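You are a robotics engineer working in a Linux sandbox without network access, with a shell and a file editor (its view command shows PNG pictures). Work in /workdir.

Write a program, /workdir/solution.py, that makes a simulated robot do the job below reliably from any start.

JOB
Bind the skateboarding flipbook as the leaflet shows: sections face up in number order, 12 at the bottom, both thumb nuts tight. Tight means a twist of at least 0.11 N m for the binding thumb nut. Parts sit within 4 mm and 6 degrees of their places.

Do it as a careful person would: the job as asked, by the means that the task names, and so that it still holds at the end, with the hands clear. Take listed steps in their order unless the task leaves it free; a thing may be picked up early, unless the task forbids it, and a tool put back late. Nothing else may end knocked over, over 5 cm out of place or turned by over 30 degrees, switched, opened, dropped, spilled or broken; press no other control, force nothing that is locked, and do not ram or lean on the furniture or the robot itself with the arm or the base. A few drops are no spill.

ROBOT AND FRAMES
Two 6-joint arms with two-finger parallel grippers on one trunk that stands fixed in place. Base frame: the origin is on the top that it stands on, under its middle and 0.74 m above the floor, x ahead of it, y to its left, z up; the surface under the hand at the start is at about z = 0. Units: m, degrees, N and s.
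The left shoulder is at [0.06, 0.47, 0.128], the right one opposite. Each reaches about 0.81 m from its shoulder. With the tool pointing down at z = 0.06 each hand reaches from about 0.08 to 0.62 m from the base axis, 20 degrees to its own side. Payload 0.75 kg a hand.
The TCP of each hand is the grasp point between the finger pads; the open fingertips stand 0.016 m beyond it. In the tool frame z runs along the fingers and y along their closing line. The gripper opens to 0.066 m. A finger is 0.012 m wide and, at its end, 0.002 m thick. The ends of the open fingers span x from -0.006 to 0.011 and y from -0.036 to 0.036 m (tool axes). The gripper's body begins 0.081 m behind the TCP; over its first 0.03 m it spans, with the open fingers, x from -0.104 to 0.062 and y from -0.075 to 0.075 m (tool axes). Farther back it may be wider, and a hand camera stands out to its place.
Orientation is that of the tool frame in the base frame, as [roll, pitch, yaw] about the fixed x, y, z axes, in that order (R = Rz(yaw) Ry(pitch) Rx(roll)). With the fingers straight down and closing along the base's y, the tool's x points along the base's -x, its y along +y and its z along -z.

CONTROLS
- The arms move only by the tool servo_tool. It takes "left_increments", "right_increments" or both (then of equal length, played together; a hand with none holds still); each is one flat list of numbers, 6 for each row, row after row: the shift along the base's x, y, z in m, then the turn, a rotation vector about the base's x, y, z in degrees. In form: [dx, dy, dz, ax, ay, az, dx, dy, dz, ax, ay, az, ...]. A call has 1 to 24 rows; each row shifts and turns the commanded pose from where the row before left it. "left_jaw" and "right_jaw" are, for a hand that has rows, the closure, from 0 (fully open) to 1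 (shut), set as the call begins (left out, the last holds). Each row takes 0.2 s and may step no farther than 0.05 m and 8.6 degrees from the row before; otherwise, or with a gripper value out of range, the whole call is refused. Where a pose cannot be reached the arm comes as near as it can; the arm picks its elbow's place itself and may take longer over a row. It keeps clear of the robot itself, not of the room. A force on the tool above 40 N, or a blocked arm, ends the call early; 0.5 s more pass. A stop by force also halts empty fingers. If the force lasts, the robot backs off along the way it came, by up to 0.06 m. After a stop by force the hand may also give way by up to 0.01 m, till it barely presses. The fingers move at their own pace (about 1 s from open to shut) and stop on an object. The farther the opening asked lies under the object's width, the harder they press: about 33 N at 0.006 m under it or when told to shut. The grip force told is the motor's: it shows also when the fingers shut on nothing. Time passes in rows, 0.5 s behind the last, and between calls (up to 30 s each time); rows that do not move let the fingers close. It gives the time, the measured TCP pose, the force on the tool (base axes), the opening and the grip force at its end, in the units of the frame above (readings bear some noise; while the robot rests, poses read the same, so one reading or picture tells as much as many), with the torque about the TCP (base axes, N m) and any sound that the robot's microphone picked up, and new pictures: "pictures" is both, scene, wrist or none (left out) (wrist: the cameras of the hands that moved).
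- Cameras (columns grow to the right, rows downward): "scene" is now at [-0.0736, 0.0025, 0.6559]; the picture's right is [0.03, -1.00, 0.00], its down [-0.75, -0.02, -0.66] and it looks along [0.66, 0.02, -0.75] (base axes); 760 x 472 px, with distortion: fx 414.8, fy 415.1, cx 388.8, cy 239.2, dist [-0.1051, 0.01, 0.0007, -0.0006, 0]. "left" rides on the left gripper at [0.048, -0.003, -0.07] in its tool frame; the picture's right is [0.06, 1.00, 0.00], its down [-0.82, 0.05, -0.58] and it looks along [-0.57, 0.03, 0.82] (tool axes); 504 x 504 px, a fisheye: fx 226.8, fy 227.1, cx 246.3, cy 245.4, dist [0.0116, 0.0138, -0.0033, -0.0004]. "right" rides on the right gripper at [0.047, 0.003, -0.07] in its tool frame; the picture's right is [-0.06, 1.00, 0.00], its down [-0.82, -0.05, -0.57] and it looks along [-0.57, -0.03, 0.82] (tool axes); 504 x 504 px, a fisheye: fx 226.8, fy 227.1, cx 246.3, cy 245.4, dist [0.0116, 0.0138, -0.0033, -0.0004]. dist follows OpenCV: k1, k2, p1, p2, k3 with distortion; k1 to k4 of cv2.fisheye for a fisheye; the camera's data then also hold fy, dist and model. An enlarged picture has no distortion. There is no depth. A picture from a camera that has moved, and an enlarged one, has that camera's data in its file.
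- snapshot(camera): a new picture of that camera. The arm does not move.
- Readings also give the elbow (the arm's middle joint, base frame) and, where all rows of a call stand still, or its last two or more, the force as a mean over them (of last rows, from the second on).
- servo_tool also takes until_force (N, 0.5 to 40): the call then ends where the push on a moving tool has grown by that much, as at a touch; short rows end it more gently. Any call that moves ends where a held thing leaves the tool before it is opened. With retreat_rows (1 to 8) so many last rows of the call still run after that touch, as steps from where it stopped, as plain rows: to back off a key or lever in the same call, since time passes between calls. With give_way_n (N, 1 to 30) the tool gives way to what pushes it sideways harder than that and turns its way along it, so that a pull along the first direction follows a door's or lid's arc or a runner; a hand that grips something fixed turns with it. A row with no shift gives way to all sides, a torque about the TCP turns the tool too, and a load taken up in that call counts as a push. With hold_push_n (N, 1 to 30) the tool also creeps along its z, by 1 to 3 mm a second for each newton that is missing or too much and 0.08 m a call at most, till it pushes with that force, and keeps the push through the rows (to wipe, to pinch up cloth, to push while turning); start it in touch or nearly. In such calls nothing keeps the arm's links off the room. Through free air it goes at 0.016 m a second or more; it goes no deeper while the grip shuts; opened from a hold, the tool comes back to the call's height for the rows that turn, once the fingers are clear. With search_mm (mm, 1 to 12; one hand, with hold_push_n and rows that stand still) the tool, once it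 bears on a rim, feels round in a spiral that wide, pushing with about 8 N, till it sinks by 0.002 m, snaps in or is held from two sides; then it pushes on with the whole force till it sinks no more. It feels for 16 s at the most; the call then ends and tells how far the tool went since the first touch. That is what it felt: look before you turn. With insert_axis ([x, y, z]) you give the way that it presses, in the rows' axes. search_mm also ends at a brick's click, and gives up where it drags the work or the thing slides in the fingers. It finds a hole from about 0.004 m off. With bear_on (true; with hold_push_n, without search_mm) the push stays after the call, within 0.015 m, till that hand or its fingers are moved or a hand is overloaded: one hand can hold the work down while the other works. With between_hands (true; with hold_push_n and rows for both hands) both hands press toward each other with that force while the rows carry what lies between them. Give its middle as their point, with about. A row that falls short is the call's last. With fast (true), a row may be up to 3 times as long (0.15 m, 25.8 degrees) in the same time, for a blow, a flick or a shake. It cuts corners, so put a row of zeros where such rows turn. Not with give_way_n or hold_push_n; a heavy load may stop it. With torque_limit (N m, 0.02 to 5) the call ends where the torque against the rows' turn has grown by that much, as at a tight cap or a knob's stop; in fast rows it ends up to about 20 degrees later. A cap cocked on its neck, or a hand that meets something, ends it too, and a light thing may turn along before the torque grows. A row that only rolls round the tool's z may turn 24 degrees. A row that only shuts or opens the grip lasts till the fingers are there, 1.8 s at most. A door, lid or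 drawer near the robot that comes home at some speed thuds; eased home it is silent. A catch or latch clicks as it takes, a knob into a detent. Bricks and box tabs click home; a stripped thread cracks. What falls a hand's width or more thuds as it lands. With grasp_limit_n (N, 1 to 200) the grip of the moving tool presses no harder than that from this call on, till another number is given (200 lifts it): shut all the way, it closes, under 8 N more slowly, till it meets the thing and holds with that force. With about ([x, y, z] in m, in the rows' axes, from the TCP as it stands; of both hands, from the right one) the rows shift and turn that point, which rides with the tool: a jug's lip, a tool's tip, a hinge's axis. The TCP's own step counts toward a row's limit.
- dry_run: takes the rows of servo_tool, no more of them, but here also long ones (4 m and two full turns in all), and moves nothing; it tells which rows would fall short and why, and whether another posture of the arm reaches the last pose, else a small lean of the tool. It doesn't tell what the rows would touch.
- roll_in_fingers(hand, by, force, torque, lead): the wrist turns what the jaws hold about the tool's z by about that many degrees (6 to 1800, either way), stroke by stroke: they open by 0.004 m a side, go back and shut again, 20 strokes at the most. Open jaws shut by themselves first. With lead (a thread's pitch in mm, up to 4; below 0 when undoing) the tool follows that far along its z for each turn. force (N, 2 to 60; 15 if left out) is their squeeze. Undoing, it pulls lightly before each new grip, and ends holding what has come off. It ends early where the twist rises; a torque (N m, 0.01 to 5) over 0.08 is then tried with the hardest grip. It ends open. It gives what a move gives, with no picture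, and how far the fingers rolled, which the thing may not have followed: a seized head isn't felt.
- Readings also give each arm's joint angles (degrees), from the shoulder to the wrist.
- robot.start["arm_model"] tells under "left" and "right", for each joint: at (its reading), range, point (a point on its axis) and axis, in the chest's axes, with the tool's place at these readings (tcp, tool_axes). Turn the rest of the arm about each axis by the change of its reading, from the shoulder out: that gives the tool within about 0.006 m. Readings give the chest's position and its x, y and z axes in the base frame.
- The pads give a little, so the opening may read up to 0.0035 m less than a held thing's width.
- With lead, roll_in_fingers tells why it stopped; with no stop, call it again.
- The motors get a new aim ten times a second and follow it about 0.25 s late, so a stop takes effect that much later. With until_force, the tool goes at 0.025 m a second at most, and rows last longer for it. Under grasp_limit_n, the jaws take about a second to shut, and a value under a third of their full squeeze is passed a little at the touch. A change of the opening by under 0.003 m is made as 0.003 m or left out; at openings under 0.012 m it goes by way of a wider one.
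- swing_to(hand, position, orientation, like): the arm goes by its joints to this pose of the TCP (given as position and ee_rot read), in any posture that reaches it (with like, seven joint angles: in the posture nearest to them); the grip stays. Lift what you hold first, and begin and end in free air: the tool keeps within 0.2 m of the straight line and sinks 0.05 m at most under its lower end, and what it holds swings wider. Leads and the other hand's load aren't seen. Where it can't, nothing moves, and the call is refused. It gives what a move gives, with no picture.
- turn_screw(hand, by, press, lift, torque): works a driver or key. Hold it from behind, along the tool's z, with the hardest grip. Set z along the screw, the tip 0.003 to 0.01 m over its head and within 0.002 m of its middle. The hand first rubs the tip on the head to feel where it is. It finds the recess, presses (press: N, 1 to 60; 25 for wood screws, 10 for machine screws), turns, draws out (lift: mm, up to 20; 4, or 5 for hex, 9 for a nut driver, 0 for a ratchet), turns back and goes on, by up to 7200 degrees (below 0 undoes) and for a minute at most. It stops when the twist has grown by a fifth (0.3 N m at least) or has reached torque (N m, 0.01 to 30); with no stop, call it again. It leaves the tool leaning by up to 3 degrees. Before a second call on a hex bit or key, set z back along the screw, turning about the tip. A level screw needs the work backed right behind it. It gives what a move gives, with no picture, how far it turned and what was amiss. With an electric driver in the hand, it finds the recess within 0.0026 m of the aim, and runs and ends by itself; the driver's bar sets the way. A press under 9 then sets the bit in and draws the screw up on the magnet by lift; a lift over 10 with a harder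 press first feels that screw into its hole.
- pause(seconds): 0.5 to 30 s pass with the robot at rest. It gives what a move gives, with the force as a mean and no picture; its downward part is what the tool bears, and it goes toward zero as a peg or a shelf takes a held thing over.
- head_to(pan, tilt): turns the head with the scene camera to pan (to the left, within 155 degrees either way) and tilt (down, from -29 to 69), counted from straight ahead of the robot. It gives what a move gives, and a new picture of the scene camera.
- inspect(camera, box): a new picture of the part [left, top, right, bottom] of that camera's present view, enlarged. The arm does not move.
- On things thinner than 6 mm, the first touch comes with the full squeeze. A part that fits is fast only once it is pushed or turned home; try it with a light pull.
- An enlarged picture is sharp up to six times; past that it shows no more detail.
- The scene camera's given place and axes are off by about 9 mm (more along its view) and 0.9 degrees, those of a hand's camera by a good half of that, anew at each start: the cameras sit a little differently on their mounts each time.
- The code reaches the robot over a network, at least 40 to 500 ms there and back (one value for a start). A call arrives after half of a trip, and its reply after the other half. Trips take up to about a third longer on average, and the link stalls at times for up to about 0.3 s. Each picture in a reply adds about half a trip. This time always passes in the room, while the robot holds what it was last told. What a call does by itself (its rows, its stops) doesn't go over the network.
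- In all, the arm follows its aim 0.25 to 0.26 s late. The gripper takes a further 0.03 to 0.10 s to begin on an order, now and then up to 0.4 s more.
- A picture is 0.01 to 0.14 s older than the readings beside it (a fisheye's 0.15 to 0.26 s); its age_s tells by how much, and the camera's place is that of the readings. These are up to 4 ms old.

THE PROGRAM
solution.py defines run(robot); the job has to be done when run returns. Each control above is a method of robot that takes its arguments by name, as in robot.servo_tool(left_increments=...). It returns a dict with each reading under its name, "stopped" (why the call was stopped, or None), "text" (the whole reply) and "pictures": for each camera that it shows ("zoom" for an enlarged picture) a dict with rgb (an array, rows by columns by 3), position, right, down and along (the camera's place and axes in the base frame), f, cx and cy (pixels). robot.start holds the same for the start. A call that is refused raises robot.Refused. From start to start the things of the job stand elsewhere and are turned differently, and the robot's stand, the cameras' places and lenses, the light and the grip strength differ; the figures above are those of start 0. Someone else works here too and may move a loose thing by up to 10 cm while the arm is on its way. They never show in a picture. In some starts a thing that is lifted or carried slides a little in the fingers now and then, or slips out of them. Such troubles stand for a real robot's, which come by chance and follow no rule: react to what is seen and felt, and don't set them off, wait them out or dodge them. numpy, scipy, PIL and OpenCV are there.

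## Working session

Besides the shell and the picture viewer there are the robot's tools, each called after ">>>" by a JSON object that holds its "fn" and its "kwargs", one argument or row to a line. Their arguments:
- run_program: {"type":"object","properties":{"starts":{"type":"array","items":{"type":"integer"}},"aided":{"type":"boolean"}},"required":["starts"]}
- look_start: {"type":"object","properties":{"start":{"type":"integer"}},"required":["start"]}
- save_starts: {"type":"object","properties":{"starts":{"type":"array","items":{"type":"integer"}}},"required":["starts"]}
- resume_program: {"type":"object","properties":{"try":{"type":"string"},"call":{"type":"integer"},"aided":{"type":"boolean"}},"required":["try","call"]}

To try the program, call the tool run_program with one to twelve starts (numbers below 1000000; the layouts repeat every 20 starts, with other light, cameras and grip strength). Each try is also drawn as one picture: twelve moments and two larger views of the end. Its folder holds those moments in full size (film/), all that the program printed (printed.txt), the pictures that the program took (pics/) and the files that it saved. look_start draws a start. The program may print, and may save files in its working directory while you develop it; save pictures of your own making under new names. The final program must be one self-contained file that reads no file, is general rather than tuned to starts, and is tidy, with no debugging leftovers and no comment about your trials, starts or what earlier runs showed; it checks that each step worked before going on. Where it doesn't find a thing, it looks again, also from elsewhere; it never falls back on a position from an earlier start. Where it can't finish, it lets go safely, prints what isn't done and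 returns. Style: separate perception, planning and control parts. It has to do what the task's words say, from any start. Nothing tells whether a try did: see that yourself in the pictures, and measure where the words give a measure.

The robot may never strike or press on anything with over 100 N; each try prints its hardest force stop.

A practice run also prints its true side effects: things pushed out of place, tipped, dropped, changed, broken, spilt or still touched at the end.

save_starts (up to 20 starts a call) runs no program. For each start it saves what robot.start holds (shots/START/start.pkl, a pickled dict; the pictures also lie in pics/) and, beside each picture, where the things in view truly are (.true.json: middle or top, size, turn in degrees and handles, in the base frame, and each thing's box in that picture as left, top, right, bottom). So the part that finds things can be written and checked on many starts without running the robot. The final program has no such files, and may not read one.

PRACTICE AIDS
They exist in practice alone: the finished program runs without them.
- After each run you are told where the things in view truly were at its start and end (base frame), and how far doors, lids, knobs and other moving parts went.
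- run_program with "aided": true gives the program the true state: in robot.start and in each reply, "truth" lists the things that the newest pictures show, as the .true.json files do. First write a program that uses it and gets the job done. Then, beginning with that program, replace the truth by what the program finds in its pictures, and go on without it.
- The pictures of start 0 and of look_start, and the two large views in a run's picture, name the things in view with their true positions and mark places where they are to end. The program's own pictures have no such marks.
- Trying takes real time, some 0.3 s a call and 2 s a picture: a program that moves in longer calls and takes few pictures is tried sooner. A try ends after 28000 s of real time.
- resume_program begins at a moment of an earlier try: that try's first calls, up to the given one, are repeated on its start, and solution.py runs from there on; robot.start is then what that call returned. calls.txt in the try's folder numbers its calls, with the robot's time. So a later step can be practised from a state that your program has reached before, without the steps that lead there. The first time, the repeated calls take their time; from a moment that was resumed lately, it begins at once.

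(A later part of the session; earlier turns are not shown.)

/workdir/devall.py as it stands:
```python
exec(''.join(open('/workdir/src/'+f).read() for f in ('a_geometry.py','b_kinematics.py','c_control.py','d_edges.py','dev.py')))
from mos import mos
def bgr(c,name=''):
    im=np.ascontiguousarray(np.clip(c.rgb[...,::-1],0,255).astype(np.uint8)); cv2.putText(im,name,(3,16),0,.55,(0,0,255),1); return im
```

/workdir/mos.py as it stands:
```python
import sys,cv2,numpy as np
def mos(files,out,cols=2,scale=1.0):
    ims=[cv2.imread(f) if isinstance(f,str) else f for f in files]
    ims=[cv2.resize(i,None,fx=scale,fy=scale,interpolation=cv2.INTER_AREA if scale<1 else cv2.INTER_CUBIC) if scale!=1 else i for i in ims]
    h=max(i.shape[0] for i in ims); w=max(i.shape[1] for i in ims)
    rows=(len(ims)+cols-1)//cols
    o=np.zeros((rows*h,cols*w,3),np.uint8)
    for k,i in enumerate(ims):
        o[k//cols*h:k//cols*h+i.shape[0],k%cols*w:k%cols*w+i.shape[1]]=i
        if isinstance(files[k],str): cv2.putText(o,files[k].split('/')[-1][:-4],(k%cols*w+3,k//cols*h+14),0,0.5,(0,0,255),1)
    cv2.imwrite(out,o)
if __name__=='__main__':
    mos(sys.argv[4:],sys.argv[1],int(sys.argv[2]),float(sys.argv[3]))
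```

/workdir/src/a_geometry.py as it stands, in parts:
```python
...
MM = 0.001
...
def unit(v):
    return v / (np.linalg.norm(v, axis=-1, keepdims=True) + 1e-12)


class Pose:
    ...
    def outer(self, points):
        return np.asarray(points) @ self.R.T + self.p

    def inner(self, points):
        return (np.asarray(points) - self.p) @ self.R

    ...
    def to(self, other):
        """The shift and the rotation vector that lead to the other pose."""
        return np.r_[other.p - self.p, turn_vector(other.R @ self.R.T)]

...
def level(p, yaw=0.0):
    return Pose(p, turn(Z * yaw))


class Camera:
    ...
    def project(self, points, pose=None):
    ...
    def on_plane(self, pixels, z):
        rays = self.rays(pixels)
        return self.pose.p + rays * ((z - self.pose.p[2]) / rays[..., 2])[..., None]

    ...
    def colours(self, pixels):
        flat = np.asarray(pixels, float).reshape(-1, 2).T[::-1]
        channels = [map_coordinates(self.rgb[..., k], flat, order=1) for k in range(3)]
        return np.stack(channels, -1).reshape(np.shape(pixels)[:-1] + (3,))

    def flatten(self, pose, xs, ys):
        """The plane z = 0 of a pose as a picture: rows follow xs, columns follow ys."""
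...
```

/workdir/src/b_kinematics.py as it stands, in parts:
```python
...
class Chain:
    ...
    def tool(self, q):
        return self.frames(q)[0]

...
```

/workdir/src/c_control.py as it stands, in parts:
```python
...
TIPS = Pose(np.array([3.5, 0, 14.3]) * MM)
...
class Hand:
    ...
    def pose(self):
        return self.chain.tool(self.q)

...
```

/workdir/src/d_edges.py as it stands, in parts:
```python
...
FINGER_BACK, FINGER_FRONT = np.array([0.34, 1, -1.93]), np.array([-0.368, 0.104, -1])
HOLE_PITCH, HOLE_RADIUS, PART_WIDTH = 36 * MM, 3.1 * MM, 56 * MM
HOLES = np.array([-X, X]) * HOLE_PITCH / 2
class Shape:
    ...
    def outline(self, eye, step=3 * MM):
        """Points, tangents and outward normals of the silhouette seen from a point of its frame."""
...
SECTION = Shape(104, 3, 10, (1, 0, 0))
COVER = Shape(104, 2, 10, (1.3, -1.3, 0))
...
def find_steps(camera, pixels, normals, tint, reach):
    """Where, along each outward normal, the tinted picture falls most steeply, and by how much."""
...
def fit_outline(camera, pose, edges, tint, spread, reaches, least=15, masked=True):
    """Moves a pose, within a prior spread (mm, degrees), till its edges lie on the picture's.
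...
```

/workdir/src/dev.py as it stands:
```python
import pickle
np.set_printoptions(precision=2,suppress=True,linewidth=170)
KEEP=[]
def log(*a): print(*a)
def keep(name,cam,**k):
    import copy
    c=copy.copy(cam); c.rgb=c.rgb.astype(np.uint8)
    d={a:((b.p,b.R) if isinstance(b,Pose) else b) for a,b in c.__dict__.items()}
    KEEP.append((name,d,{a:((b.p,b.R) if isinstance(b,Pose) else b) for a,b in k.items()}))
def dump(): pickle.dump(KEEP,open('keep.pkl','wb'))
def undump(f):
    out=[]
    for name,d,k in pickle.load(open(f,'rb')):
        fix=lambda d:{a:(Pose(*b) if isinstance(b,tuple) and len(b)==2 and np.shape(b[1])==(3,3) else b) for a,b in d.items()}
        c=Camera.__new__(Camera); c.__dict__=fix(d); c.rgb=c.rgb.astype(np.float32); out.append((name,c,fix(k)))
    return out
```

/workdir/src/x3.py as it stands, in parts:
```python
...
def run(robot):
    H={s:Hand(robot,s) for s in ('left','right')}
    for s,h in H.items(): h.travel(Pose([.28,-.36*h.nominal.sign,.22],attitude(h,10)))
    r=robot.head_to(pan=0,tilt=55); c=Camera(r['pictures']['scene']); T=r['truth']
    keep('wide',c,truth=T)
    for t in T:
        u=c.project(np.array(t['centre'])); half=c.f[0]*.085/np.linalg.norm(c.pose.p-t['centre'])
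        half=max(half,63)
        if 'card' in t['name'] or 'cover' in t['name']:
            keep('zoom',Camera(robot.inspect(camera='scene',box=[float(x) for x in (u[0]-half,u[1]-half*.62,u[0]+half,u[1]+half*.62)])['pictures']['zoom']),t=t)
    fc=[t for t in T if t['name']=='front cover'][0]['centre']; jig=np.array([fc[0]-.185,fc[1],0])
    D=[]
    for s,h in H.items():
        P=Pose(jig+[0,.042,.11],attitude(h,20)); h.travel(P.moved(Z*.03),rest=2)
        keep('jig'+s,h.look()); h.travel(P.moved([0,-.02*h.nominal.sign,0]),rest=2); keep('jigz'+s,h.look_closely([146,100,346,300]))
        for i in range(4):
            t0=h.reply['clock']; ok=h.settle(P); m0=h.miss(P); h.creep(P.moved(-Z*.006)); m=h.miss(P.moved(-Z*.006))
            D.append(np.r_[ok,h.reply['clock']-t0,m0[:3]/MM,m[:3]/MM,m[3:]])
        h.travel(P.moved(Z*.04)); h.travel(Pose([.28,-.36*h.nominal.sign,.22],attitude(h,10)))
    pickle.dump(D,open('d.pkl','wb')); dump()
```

View /workdir/pics/a.png

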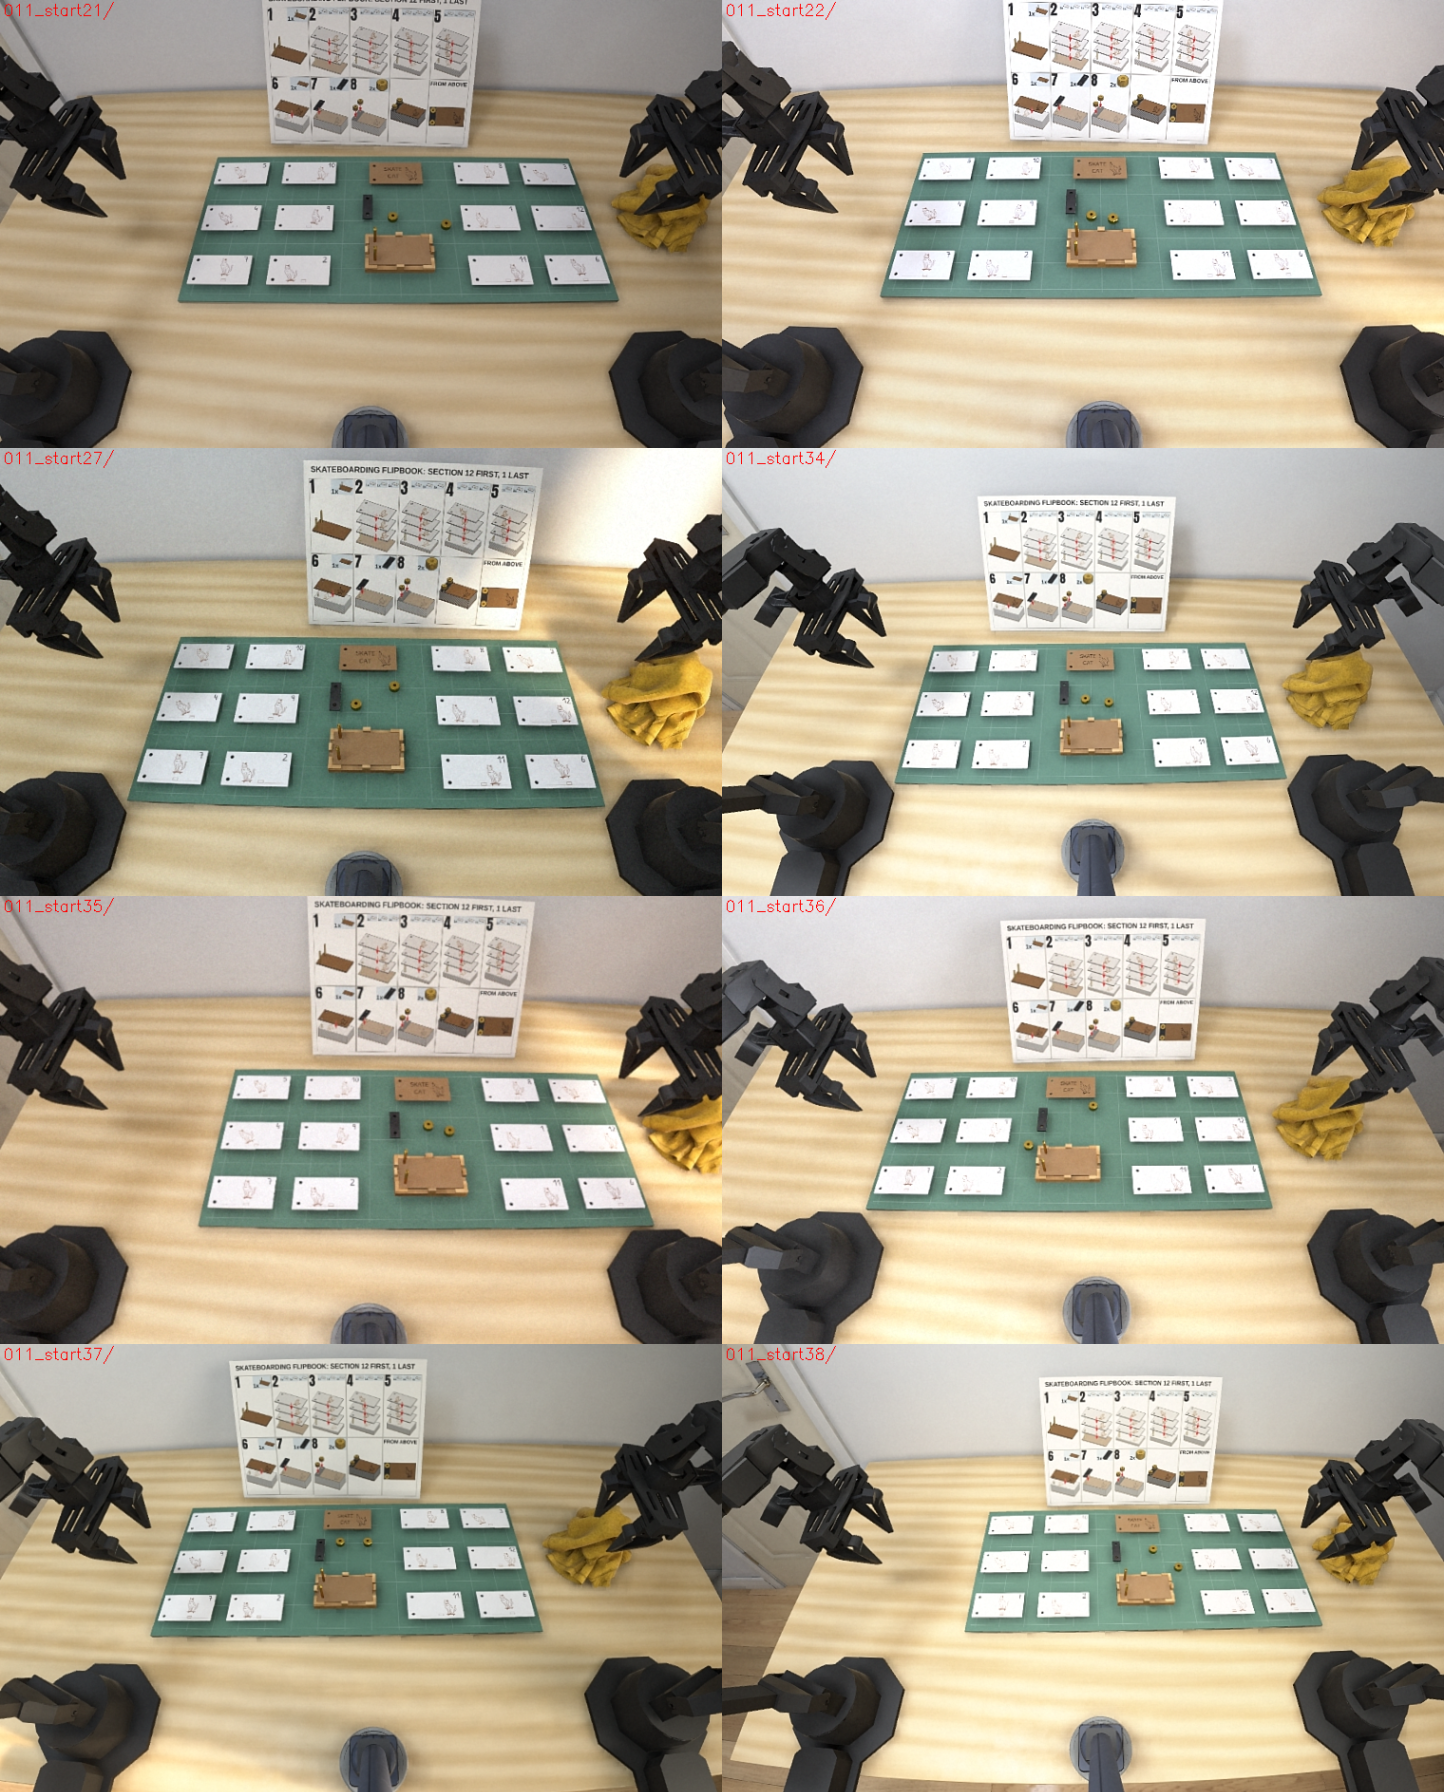

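View /workdir/pics/b.png

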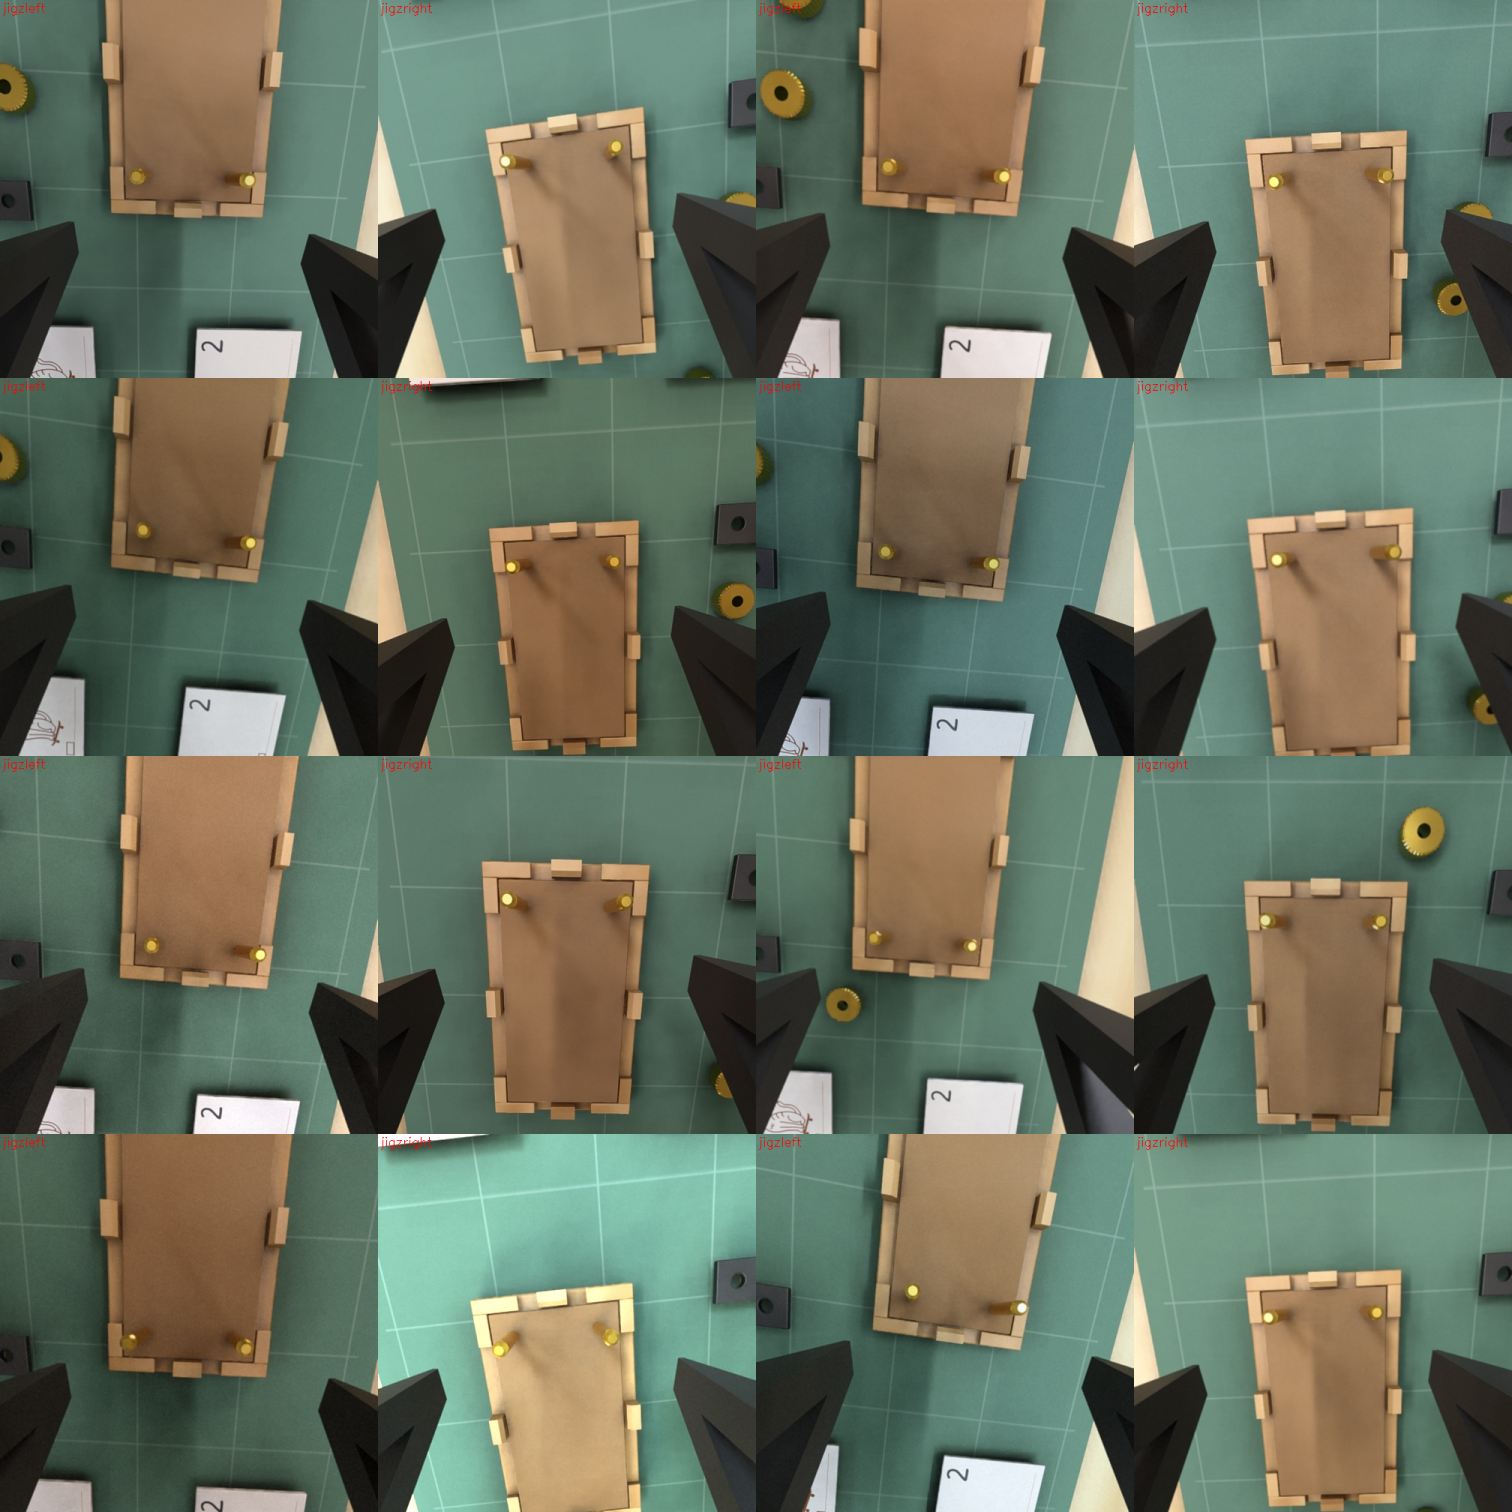

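View /workdir/pics/c.png

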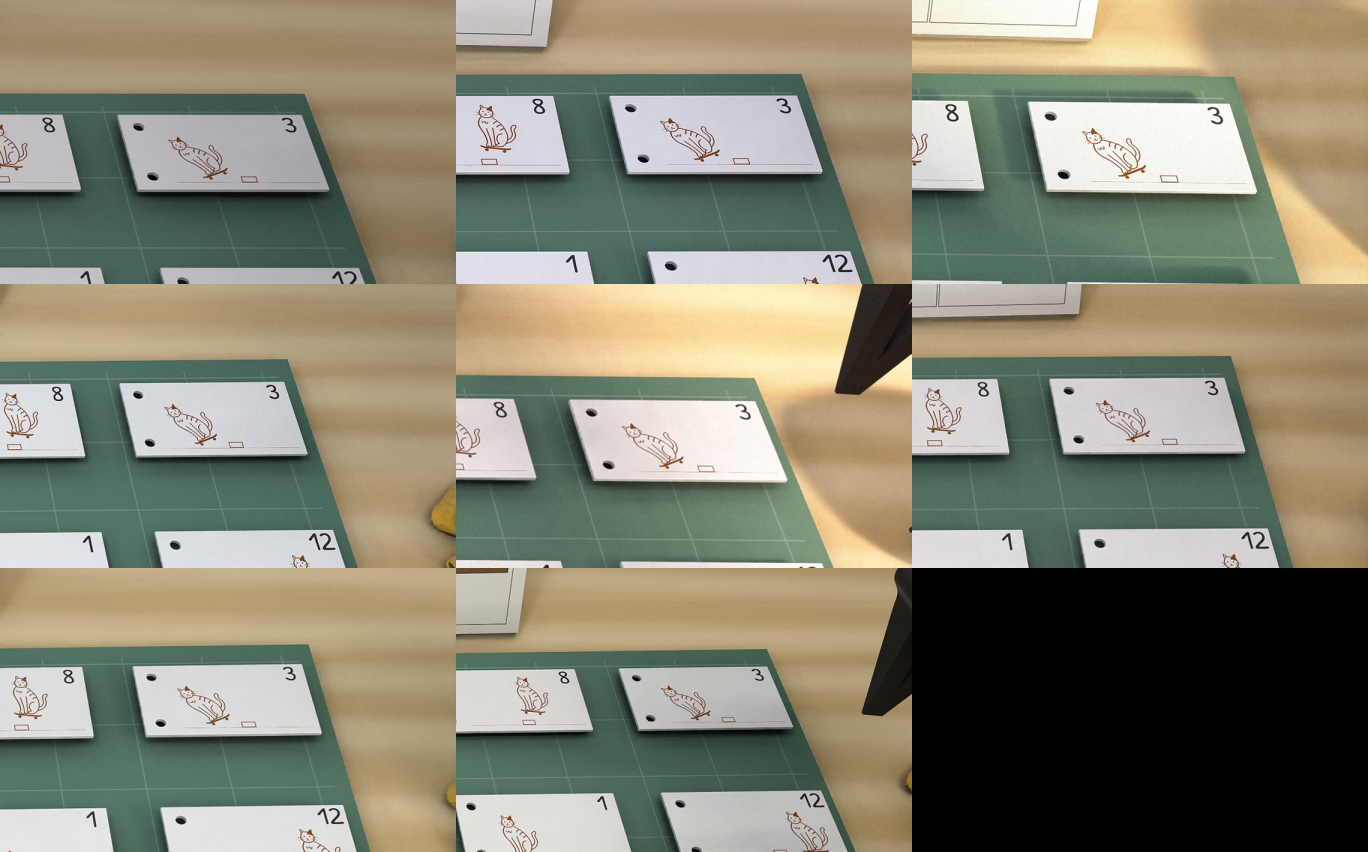

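```bash
cd /workdir && python3 - <<'E'
exec(open('devall.py').read())
K=undump('runs/009_start0/keep.pkl'); ims=[]
for n,c,k in K:
    if n in('besidez','done'):
        for x in (.292,.328):
            u=c.project([x,-.008,.066]).astype(int); im=bgr(c)
            for z in (.06,.07):
                v=c.project([x,-.008,z]); im[int(v[1]),int(v[0])]=(255,0,0) if z<.065 else (0,0,255)
            ims.append(cv2.resize(im[u[1]-32:u[1]+32,u[0]-32:u[0]+32],None,fx=4,fy=4,interpolation=cv2.INTER_CUBIC))
    if n=='low':
        u=c.project([.31,-.008,.055]).astype(int); big=cv2.resize(bgr(c)[u[1]-45:u[1]+45,u[0]-100:u[0]+100],None,fx=3,fy=3,interpolation=cv2.INTER_CUBIC)
ims+=[big[:256,:256],big[:256,-256:]]
mos(ims,'pics/a.png',5)
E
```

```text
(no output)
```

View /workdir/pics/a.png

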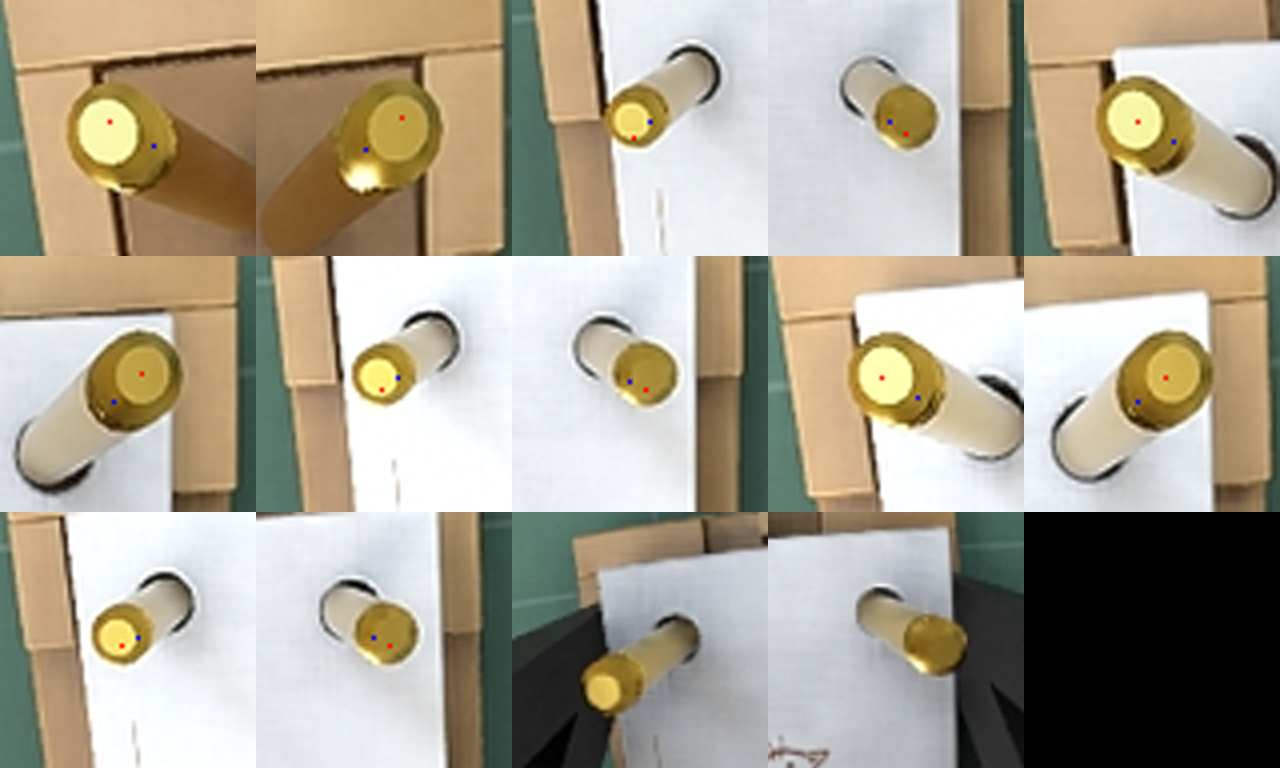

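```bash
cd /workdir && cat > an9.py <<'E'
exec(open('devall.py').read())
K=undump('runs/009_start0/keep.pkl')
def circle(c,pose,centre,r,tint=None,reach=4,arc=None):
    x=np.r_[centre[:2],r]
    a=np.linspace(0,2*np.pi,48,endpoint=False); d=np.c_[np.cos(a),np.sin(a),0*a]
    if arc is not None: d=d[d@arc>-.2]
    for it in range(4):
        P=pose.outer(np.r_[x[:2],centre[2]]+d*x[2]); px=c.project(P); n=unit(c.project(pose.outer(np.r_[x[:2],centre[2]]+d*(x[2]+1e-4)))-px)
        o,h=find_steps(c,px,n,tint,reach if it<2 else 2); F=pose.inner(c.on_plane(px+n*o[:,None],P[0,2])) if abs(pose.R[2,2]-1)<1e-9 else None
        tgt=px+n*o[:,None]
        x=least_squares(lambda y:((c.project(pose.outer(np.r_[y[:2]*MM,centre[2]]+d*y[2]*MM))-tgt)*n).sum(1),x/MM,loss='cauchy',f_scale=.5).x*MM
    return x/MM
ih=[k['inhand'] for n,c,k in K if n=='over']; i=0
for n,c,k in K:
    if n in('liftz','besidez'):
        w=c.tool@ih[i]; p,a=fit_outline(c,w,SECTION.outline(w.inner(c.pose.p)),None,[3]*6,(8,4,3,3),10)
        print(n,a,w.to(p)*[1e3,1e3,1e3,1,1,1],[circle(c,p,h,.0031) for h in HOLES])
    if n=='hover':
        part=level(c.tool.outer(TIPS.p)*[1,1,0]+[0,0,.02]); p,a=fit_outline(c,part,SECTION.outline(part.inner(c.pose.p)),SECTION.tint,[8,8,3,.1,.1,3],(24,12,6,3,3),30)
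        print(n,a,p.p/MM,[circle(c,p,h,.0031,reach=3) for h in HOLES])
    if n in('besidez','done'):
        out=[]
        for x in (.292,.328):
            P=level([x,-.008+(.001 if n=='done' else 0),.0695]); away=unit((P.p-c.pose.p)*[1,1,0])
            out+=[circle(c,P,np.zeros(3),.0014,reach=2),circle(c,P,-Z*.001,.0025,arc=away,reach=2)]
        print('  posts',n,c.pose.p/MM,*out)
    if n=='done': i+=1
E
python3 an9.py
```

```text
hover 1.0 [ 384.82 -313.1    19.55] [array([-18.46,   0.02,   2.94]), array([18.36, -0.03,  2.84])]
liftz 0.9855072463768116 [-0.3   0.08  0.29  0.89 -1.49  0.04] [array([-18.27,   0.04,   3.08]), array([18.49,  0.23,  2.86])]
besidez 0.9710144927536232 [ 0.09  0.08 -0.03  0.17  0.43 -0.09] [array([-18.53,   0.06,   3.02]), array([18.32,  0.13,  2.87])]
  posts besidez [311.71 -20.26 154.48] [-0.37 -0.34  1.5 ] [ 1.15 -0.02  3.18] [-0.12 -0.33  1.48] [-1.43 -0.44  3.6 ]
  posts done [314.56   6.53 199.24] [-0.1  -0.03  1.84] [-0.07  0.52  2.48] [0.08 0.59 2.58] [0.58 0.26 2.27]
hover 1.0 [ 274.78 -178.72   19.58] [array([-18.54,   0.06,   2.88]), array([18.38,  0.14,  2.81])]
liftz 1.0 [ 0.04  0.44 -0.23  0.11  0.23 -0.02] [array([-18.59,   0.03,   3.05]), array([18.3 ,  0.06,  2.89])]
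besidez 0.8695652173913043 [-0.02  0.15 -0.17 -0.05 -0.16 -0.04] [array([-18.61,   0.3 ,   3.01]), array([18.25,  0.44,  2.92])]
  posts besidez [310.62 -20.24 162.86] [-0.35  0.29  1.5 ] [ 0.29 -0.17  2.52] [-0.05  0.18  1.49] [-0.12  0.14  2.42]
  posts done [311.84   3.61 198.38] [-0.71  0.1   1.94] [-0.17  0.21  2.44] [-0.13  0.37  2.56] [0.25 0.17 2.39]
hover 1.0 [ 384.58 -178.13   19.78] [array([-18.53,   0.02,   2.9 ]), array([18.46,  0.  ,  2.88])]
liftz 1.0 [-0.07  0.39  0.    0.11  0.09  0.02] [array([-18.59,  -0.02,   3.07]), array([18.3 ,  0.07,  2.9 ])]
besidez 0.9264705882352942 [-0.07  0.18  0.08  0.15 -0.31 -0.02] [array([-18.56,   0.16,   3.07]), array([18.26,  0.14,  3.04])]
  posts besidez [311.65 -19.21 162.6 ] [0.01 0.34 1.51] [0.48 0.45 2.14] [0.32 0.33 1.49] [0.23 0.28 2.43]
  posts done [311.46   3.47 200.92] [-0.84 -0.14  1.89] [-0.41  0.08  2.43] [-0.39  0.23  2.56] [0.   0.02 2.38]
```

```bash
cd /workdir && sed -i 's/HOLE_PITCH, HOLE_RADIUS, PART_WIDTH = 36 \* MM, 3.1 \* MM/HOLE_PITCH, HOLE_RADIUS, PART_WIDTH = 37 * MM, 3 * MM/' src/d_edges.py && cat > an10.py <<'E'
exec(open('devall.py').read())
import glob
W='one two three four five six seven eight nine ten eleven twelve'.split()
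acc={i:[] for i in range(1,13)}; cov=[]
for f in sorted(glob.glob('runs/011*/keep.pkl')):
    K=undump(f); c=K[0][1]
    xs=np.arange(.7,.05,-.002); ys=np.arange(.6,-.6,-.002)
    T=K[0][2]['truth']; row=[]
    def col(p): return c.colours(c.project(np.array([p])))[0]
    E=[]
    for n,z,k in K:
        if n=='zoom':
            t=k['t']; sh=SECTION if 'section' in t['name'] else COVER
            part=level([t['centre'][0],t['centre'][1]+.042,t['foot_top_z'][1]])
            p,a=fit_outline(z,part,sh.outline(part.inner(z.pose.p)),sh.tint,[20,20,20,.1,.1,3],(60,30,12,6,3,3),25)
            E.append(np.r_[(p.p-part.p)/MM,a])
            if sh is SECTION and a>.8:
                im,_=z.flatten(p,np.arange(28,10,-.25)*MM,np.arange(-68,-94,-.25)*MM); g=im[...,1]; acc[W.index(t['name'].split()[-1])+1].append(g/np.percentile(g,80))
    E=np.array(E); print(f,E.mean(0),E.std(0),E[:,3].min())
    off=np.r_[E[:,:3].mean(0)*MM]
    fc=np.array([t for t in T if t['name']=='front cover'][0]['centre'])
    print('   mat',col(fc+off+[-.12,.09,-.009]).round(),'cover',col(fc+off+[.018,.02,0]).round(),'jig',col(fc+off+[-.185,0,0.006]).round(),[ (t['name'][-3:],col(np.array(t['centre'])+off+([0.004,0.004,.006] if 'nut' in t['name'] else [0,.0,0] if 'bar' in t['name'] else [.02,.02,0])).round().tolist()) for t in T if t['name'][-3:] in('nut','bar','six','ive')])
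A={i:np.mean(v,0) for i,v in acc.items()}; pickle.dump(acc,open('digits.pkl','wb'))
mos([cv2.cvtColor(cv2.resize((np.clip(A[i],0,1)*255).astype(np.uint8),None,fx=2,fy=2),cv2.COLOR_GRAY2BGR) for i in A],'pics/a.png',6)
E
python3 an10.py
```

```text
runs/011_start21/keep.pkl [  5.59  -1.24 -12.22   0.97] [1.89 2.6  2.12 0.08] 0.6785714285714286
   mat [ 82. 111. 102.] cover [133. 104.  79.] jig [140. 109.  81.] [('ive', [206.0, 204.0, 205.0]), ('six', [199.0, 197.0, 202.0]), ('bar', [45.0, 44.0, 47.0]), ('nut', [122.0, 107.0, 54.0]), ('nut', [111.0, 98.0, 51.0])]
runs/011_start22/keep.pkl [  8.73 -14.05  -2.01   0.88] [1.42 6.7  1.67 0.18] 0.5
   mat [106. 143. 134.] cover [181. 143. 112.] jig [182. 143. 109.] [('ive', [251.0, 254.0, 255.0]), ('six', [255.0, 255.0, 255.0]), ('bar', [64.0, 64.0, 68.0]), ('nut', [123.0, 128.0, 90.0]), ('nut', [138.0, 143.0, 103.0])]
runs/011_start27/keep.pkl [1.75 3.78 1.82 0.96] [3.76 2.89 2.06 0.09] 0.6785714285714286
   mat [ 85. 122. 105.] cover [143. 115.  84.] jig [138. 109.  77.] [('ive', [180.0, 181.0, 180.0]), ('six', [212.0, 217.0, 220.0]), ('bar', [50.0, 51.0, 52.0]), ('nut', [131.0, 116.0, 58.0]), ('nut', [124.0, 116.0, 68.0])]
runs/011_start34/keep.pkl [ 13.02   1.11 -13.95   0.9 ] [3.52 3.08 2.9  0.08] 0.7142857142857143
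   mat [116. 156. 142.] cover [147. 114.  82.] jig [185. 149. 113.] [('ive', [225.0, 222.0, 222.0]), ('six', [253.0, 254.0, 251.0]), ('bar', [69.0, 70.0, 74.0]), ('nut', [169.0, 150.0, 85.0]), ('nut', [166.0, 148.0, 80.0])]
runs/011_start35/keep.pkl [ 2.59 -1.23 -7.96  0.93] [1.41 2.29 4.68 0.09] 0.6964285714285714
   mat [101. 131. 117.] cover [164. 124.  90.] jig [172. 129.  92.] [('ive', [232.0, 224.0, 222.0]), ('six', [243.0, 235.0, 236.0]), ('bar', [53.0, 50.0, 50.0]), ('nut', [153.0, 129.0, 65.0]), ('nut', [146.0, 122.0, 63.0])]
runs/011_start36/keep.pkl [13.14 -6.79 -6.81  0.98] [1.26 1.97 1.84 0.03] 0.9017857142857143
   mat [114. 148. 131.] cover [157. 122.  85.] jig [189. 148. 108.] [('ive', [254.0, 251.0, 253.0]), ('six', [254.0, 255.0, 254.0]), ('bar', [71.0, 69.0, 71.0]), ('nut', [170.0, 154.0, 90.0]), ('nut', [172.0, 149.0, 78.0])]
runs/011_start37/keep.pkl [ 8.02 -1.44 -4.87  0.97] [2.35 2.25 3.33 0.08] 0.7053571428571429
   mat [ 84. 119. 104.] cover [134. 105.  74.] jig [146. 114.  80.] [('ive', [227.0, 229.0, 230.0]), ('six', [221.0, 222.0, 220.0]), ('bar', [48.0, 47.0, 48.0]), ('nut', [132.0, 117.0, 59.0]), ('nut', [134.0, 114.0, 52.0])]
runs/011_start38/keep.pkl [  0.37 -12.82   8.24   0.9 ] [1.89 1.98 3.9  0.09] 0.7053571428571429
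   mat [127. 165. 144.] cover [157. 120.  82.] jig [201. 160. 116.] [('ive', [255.0, 255.0, 250.0]), ('six', [249.0, 246.0, 242.0]), ('bar', [72.0, 70.0, 71.0]), ('nut', [168.0, 147.0, 73.0]), ('nut', [164.0, 145.0, 77.0])]
```

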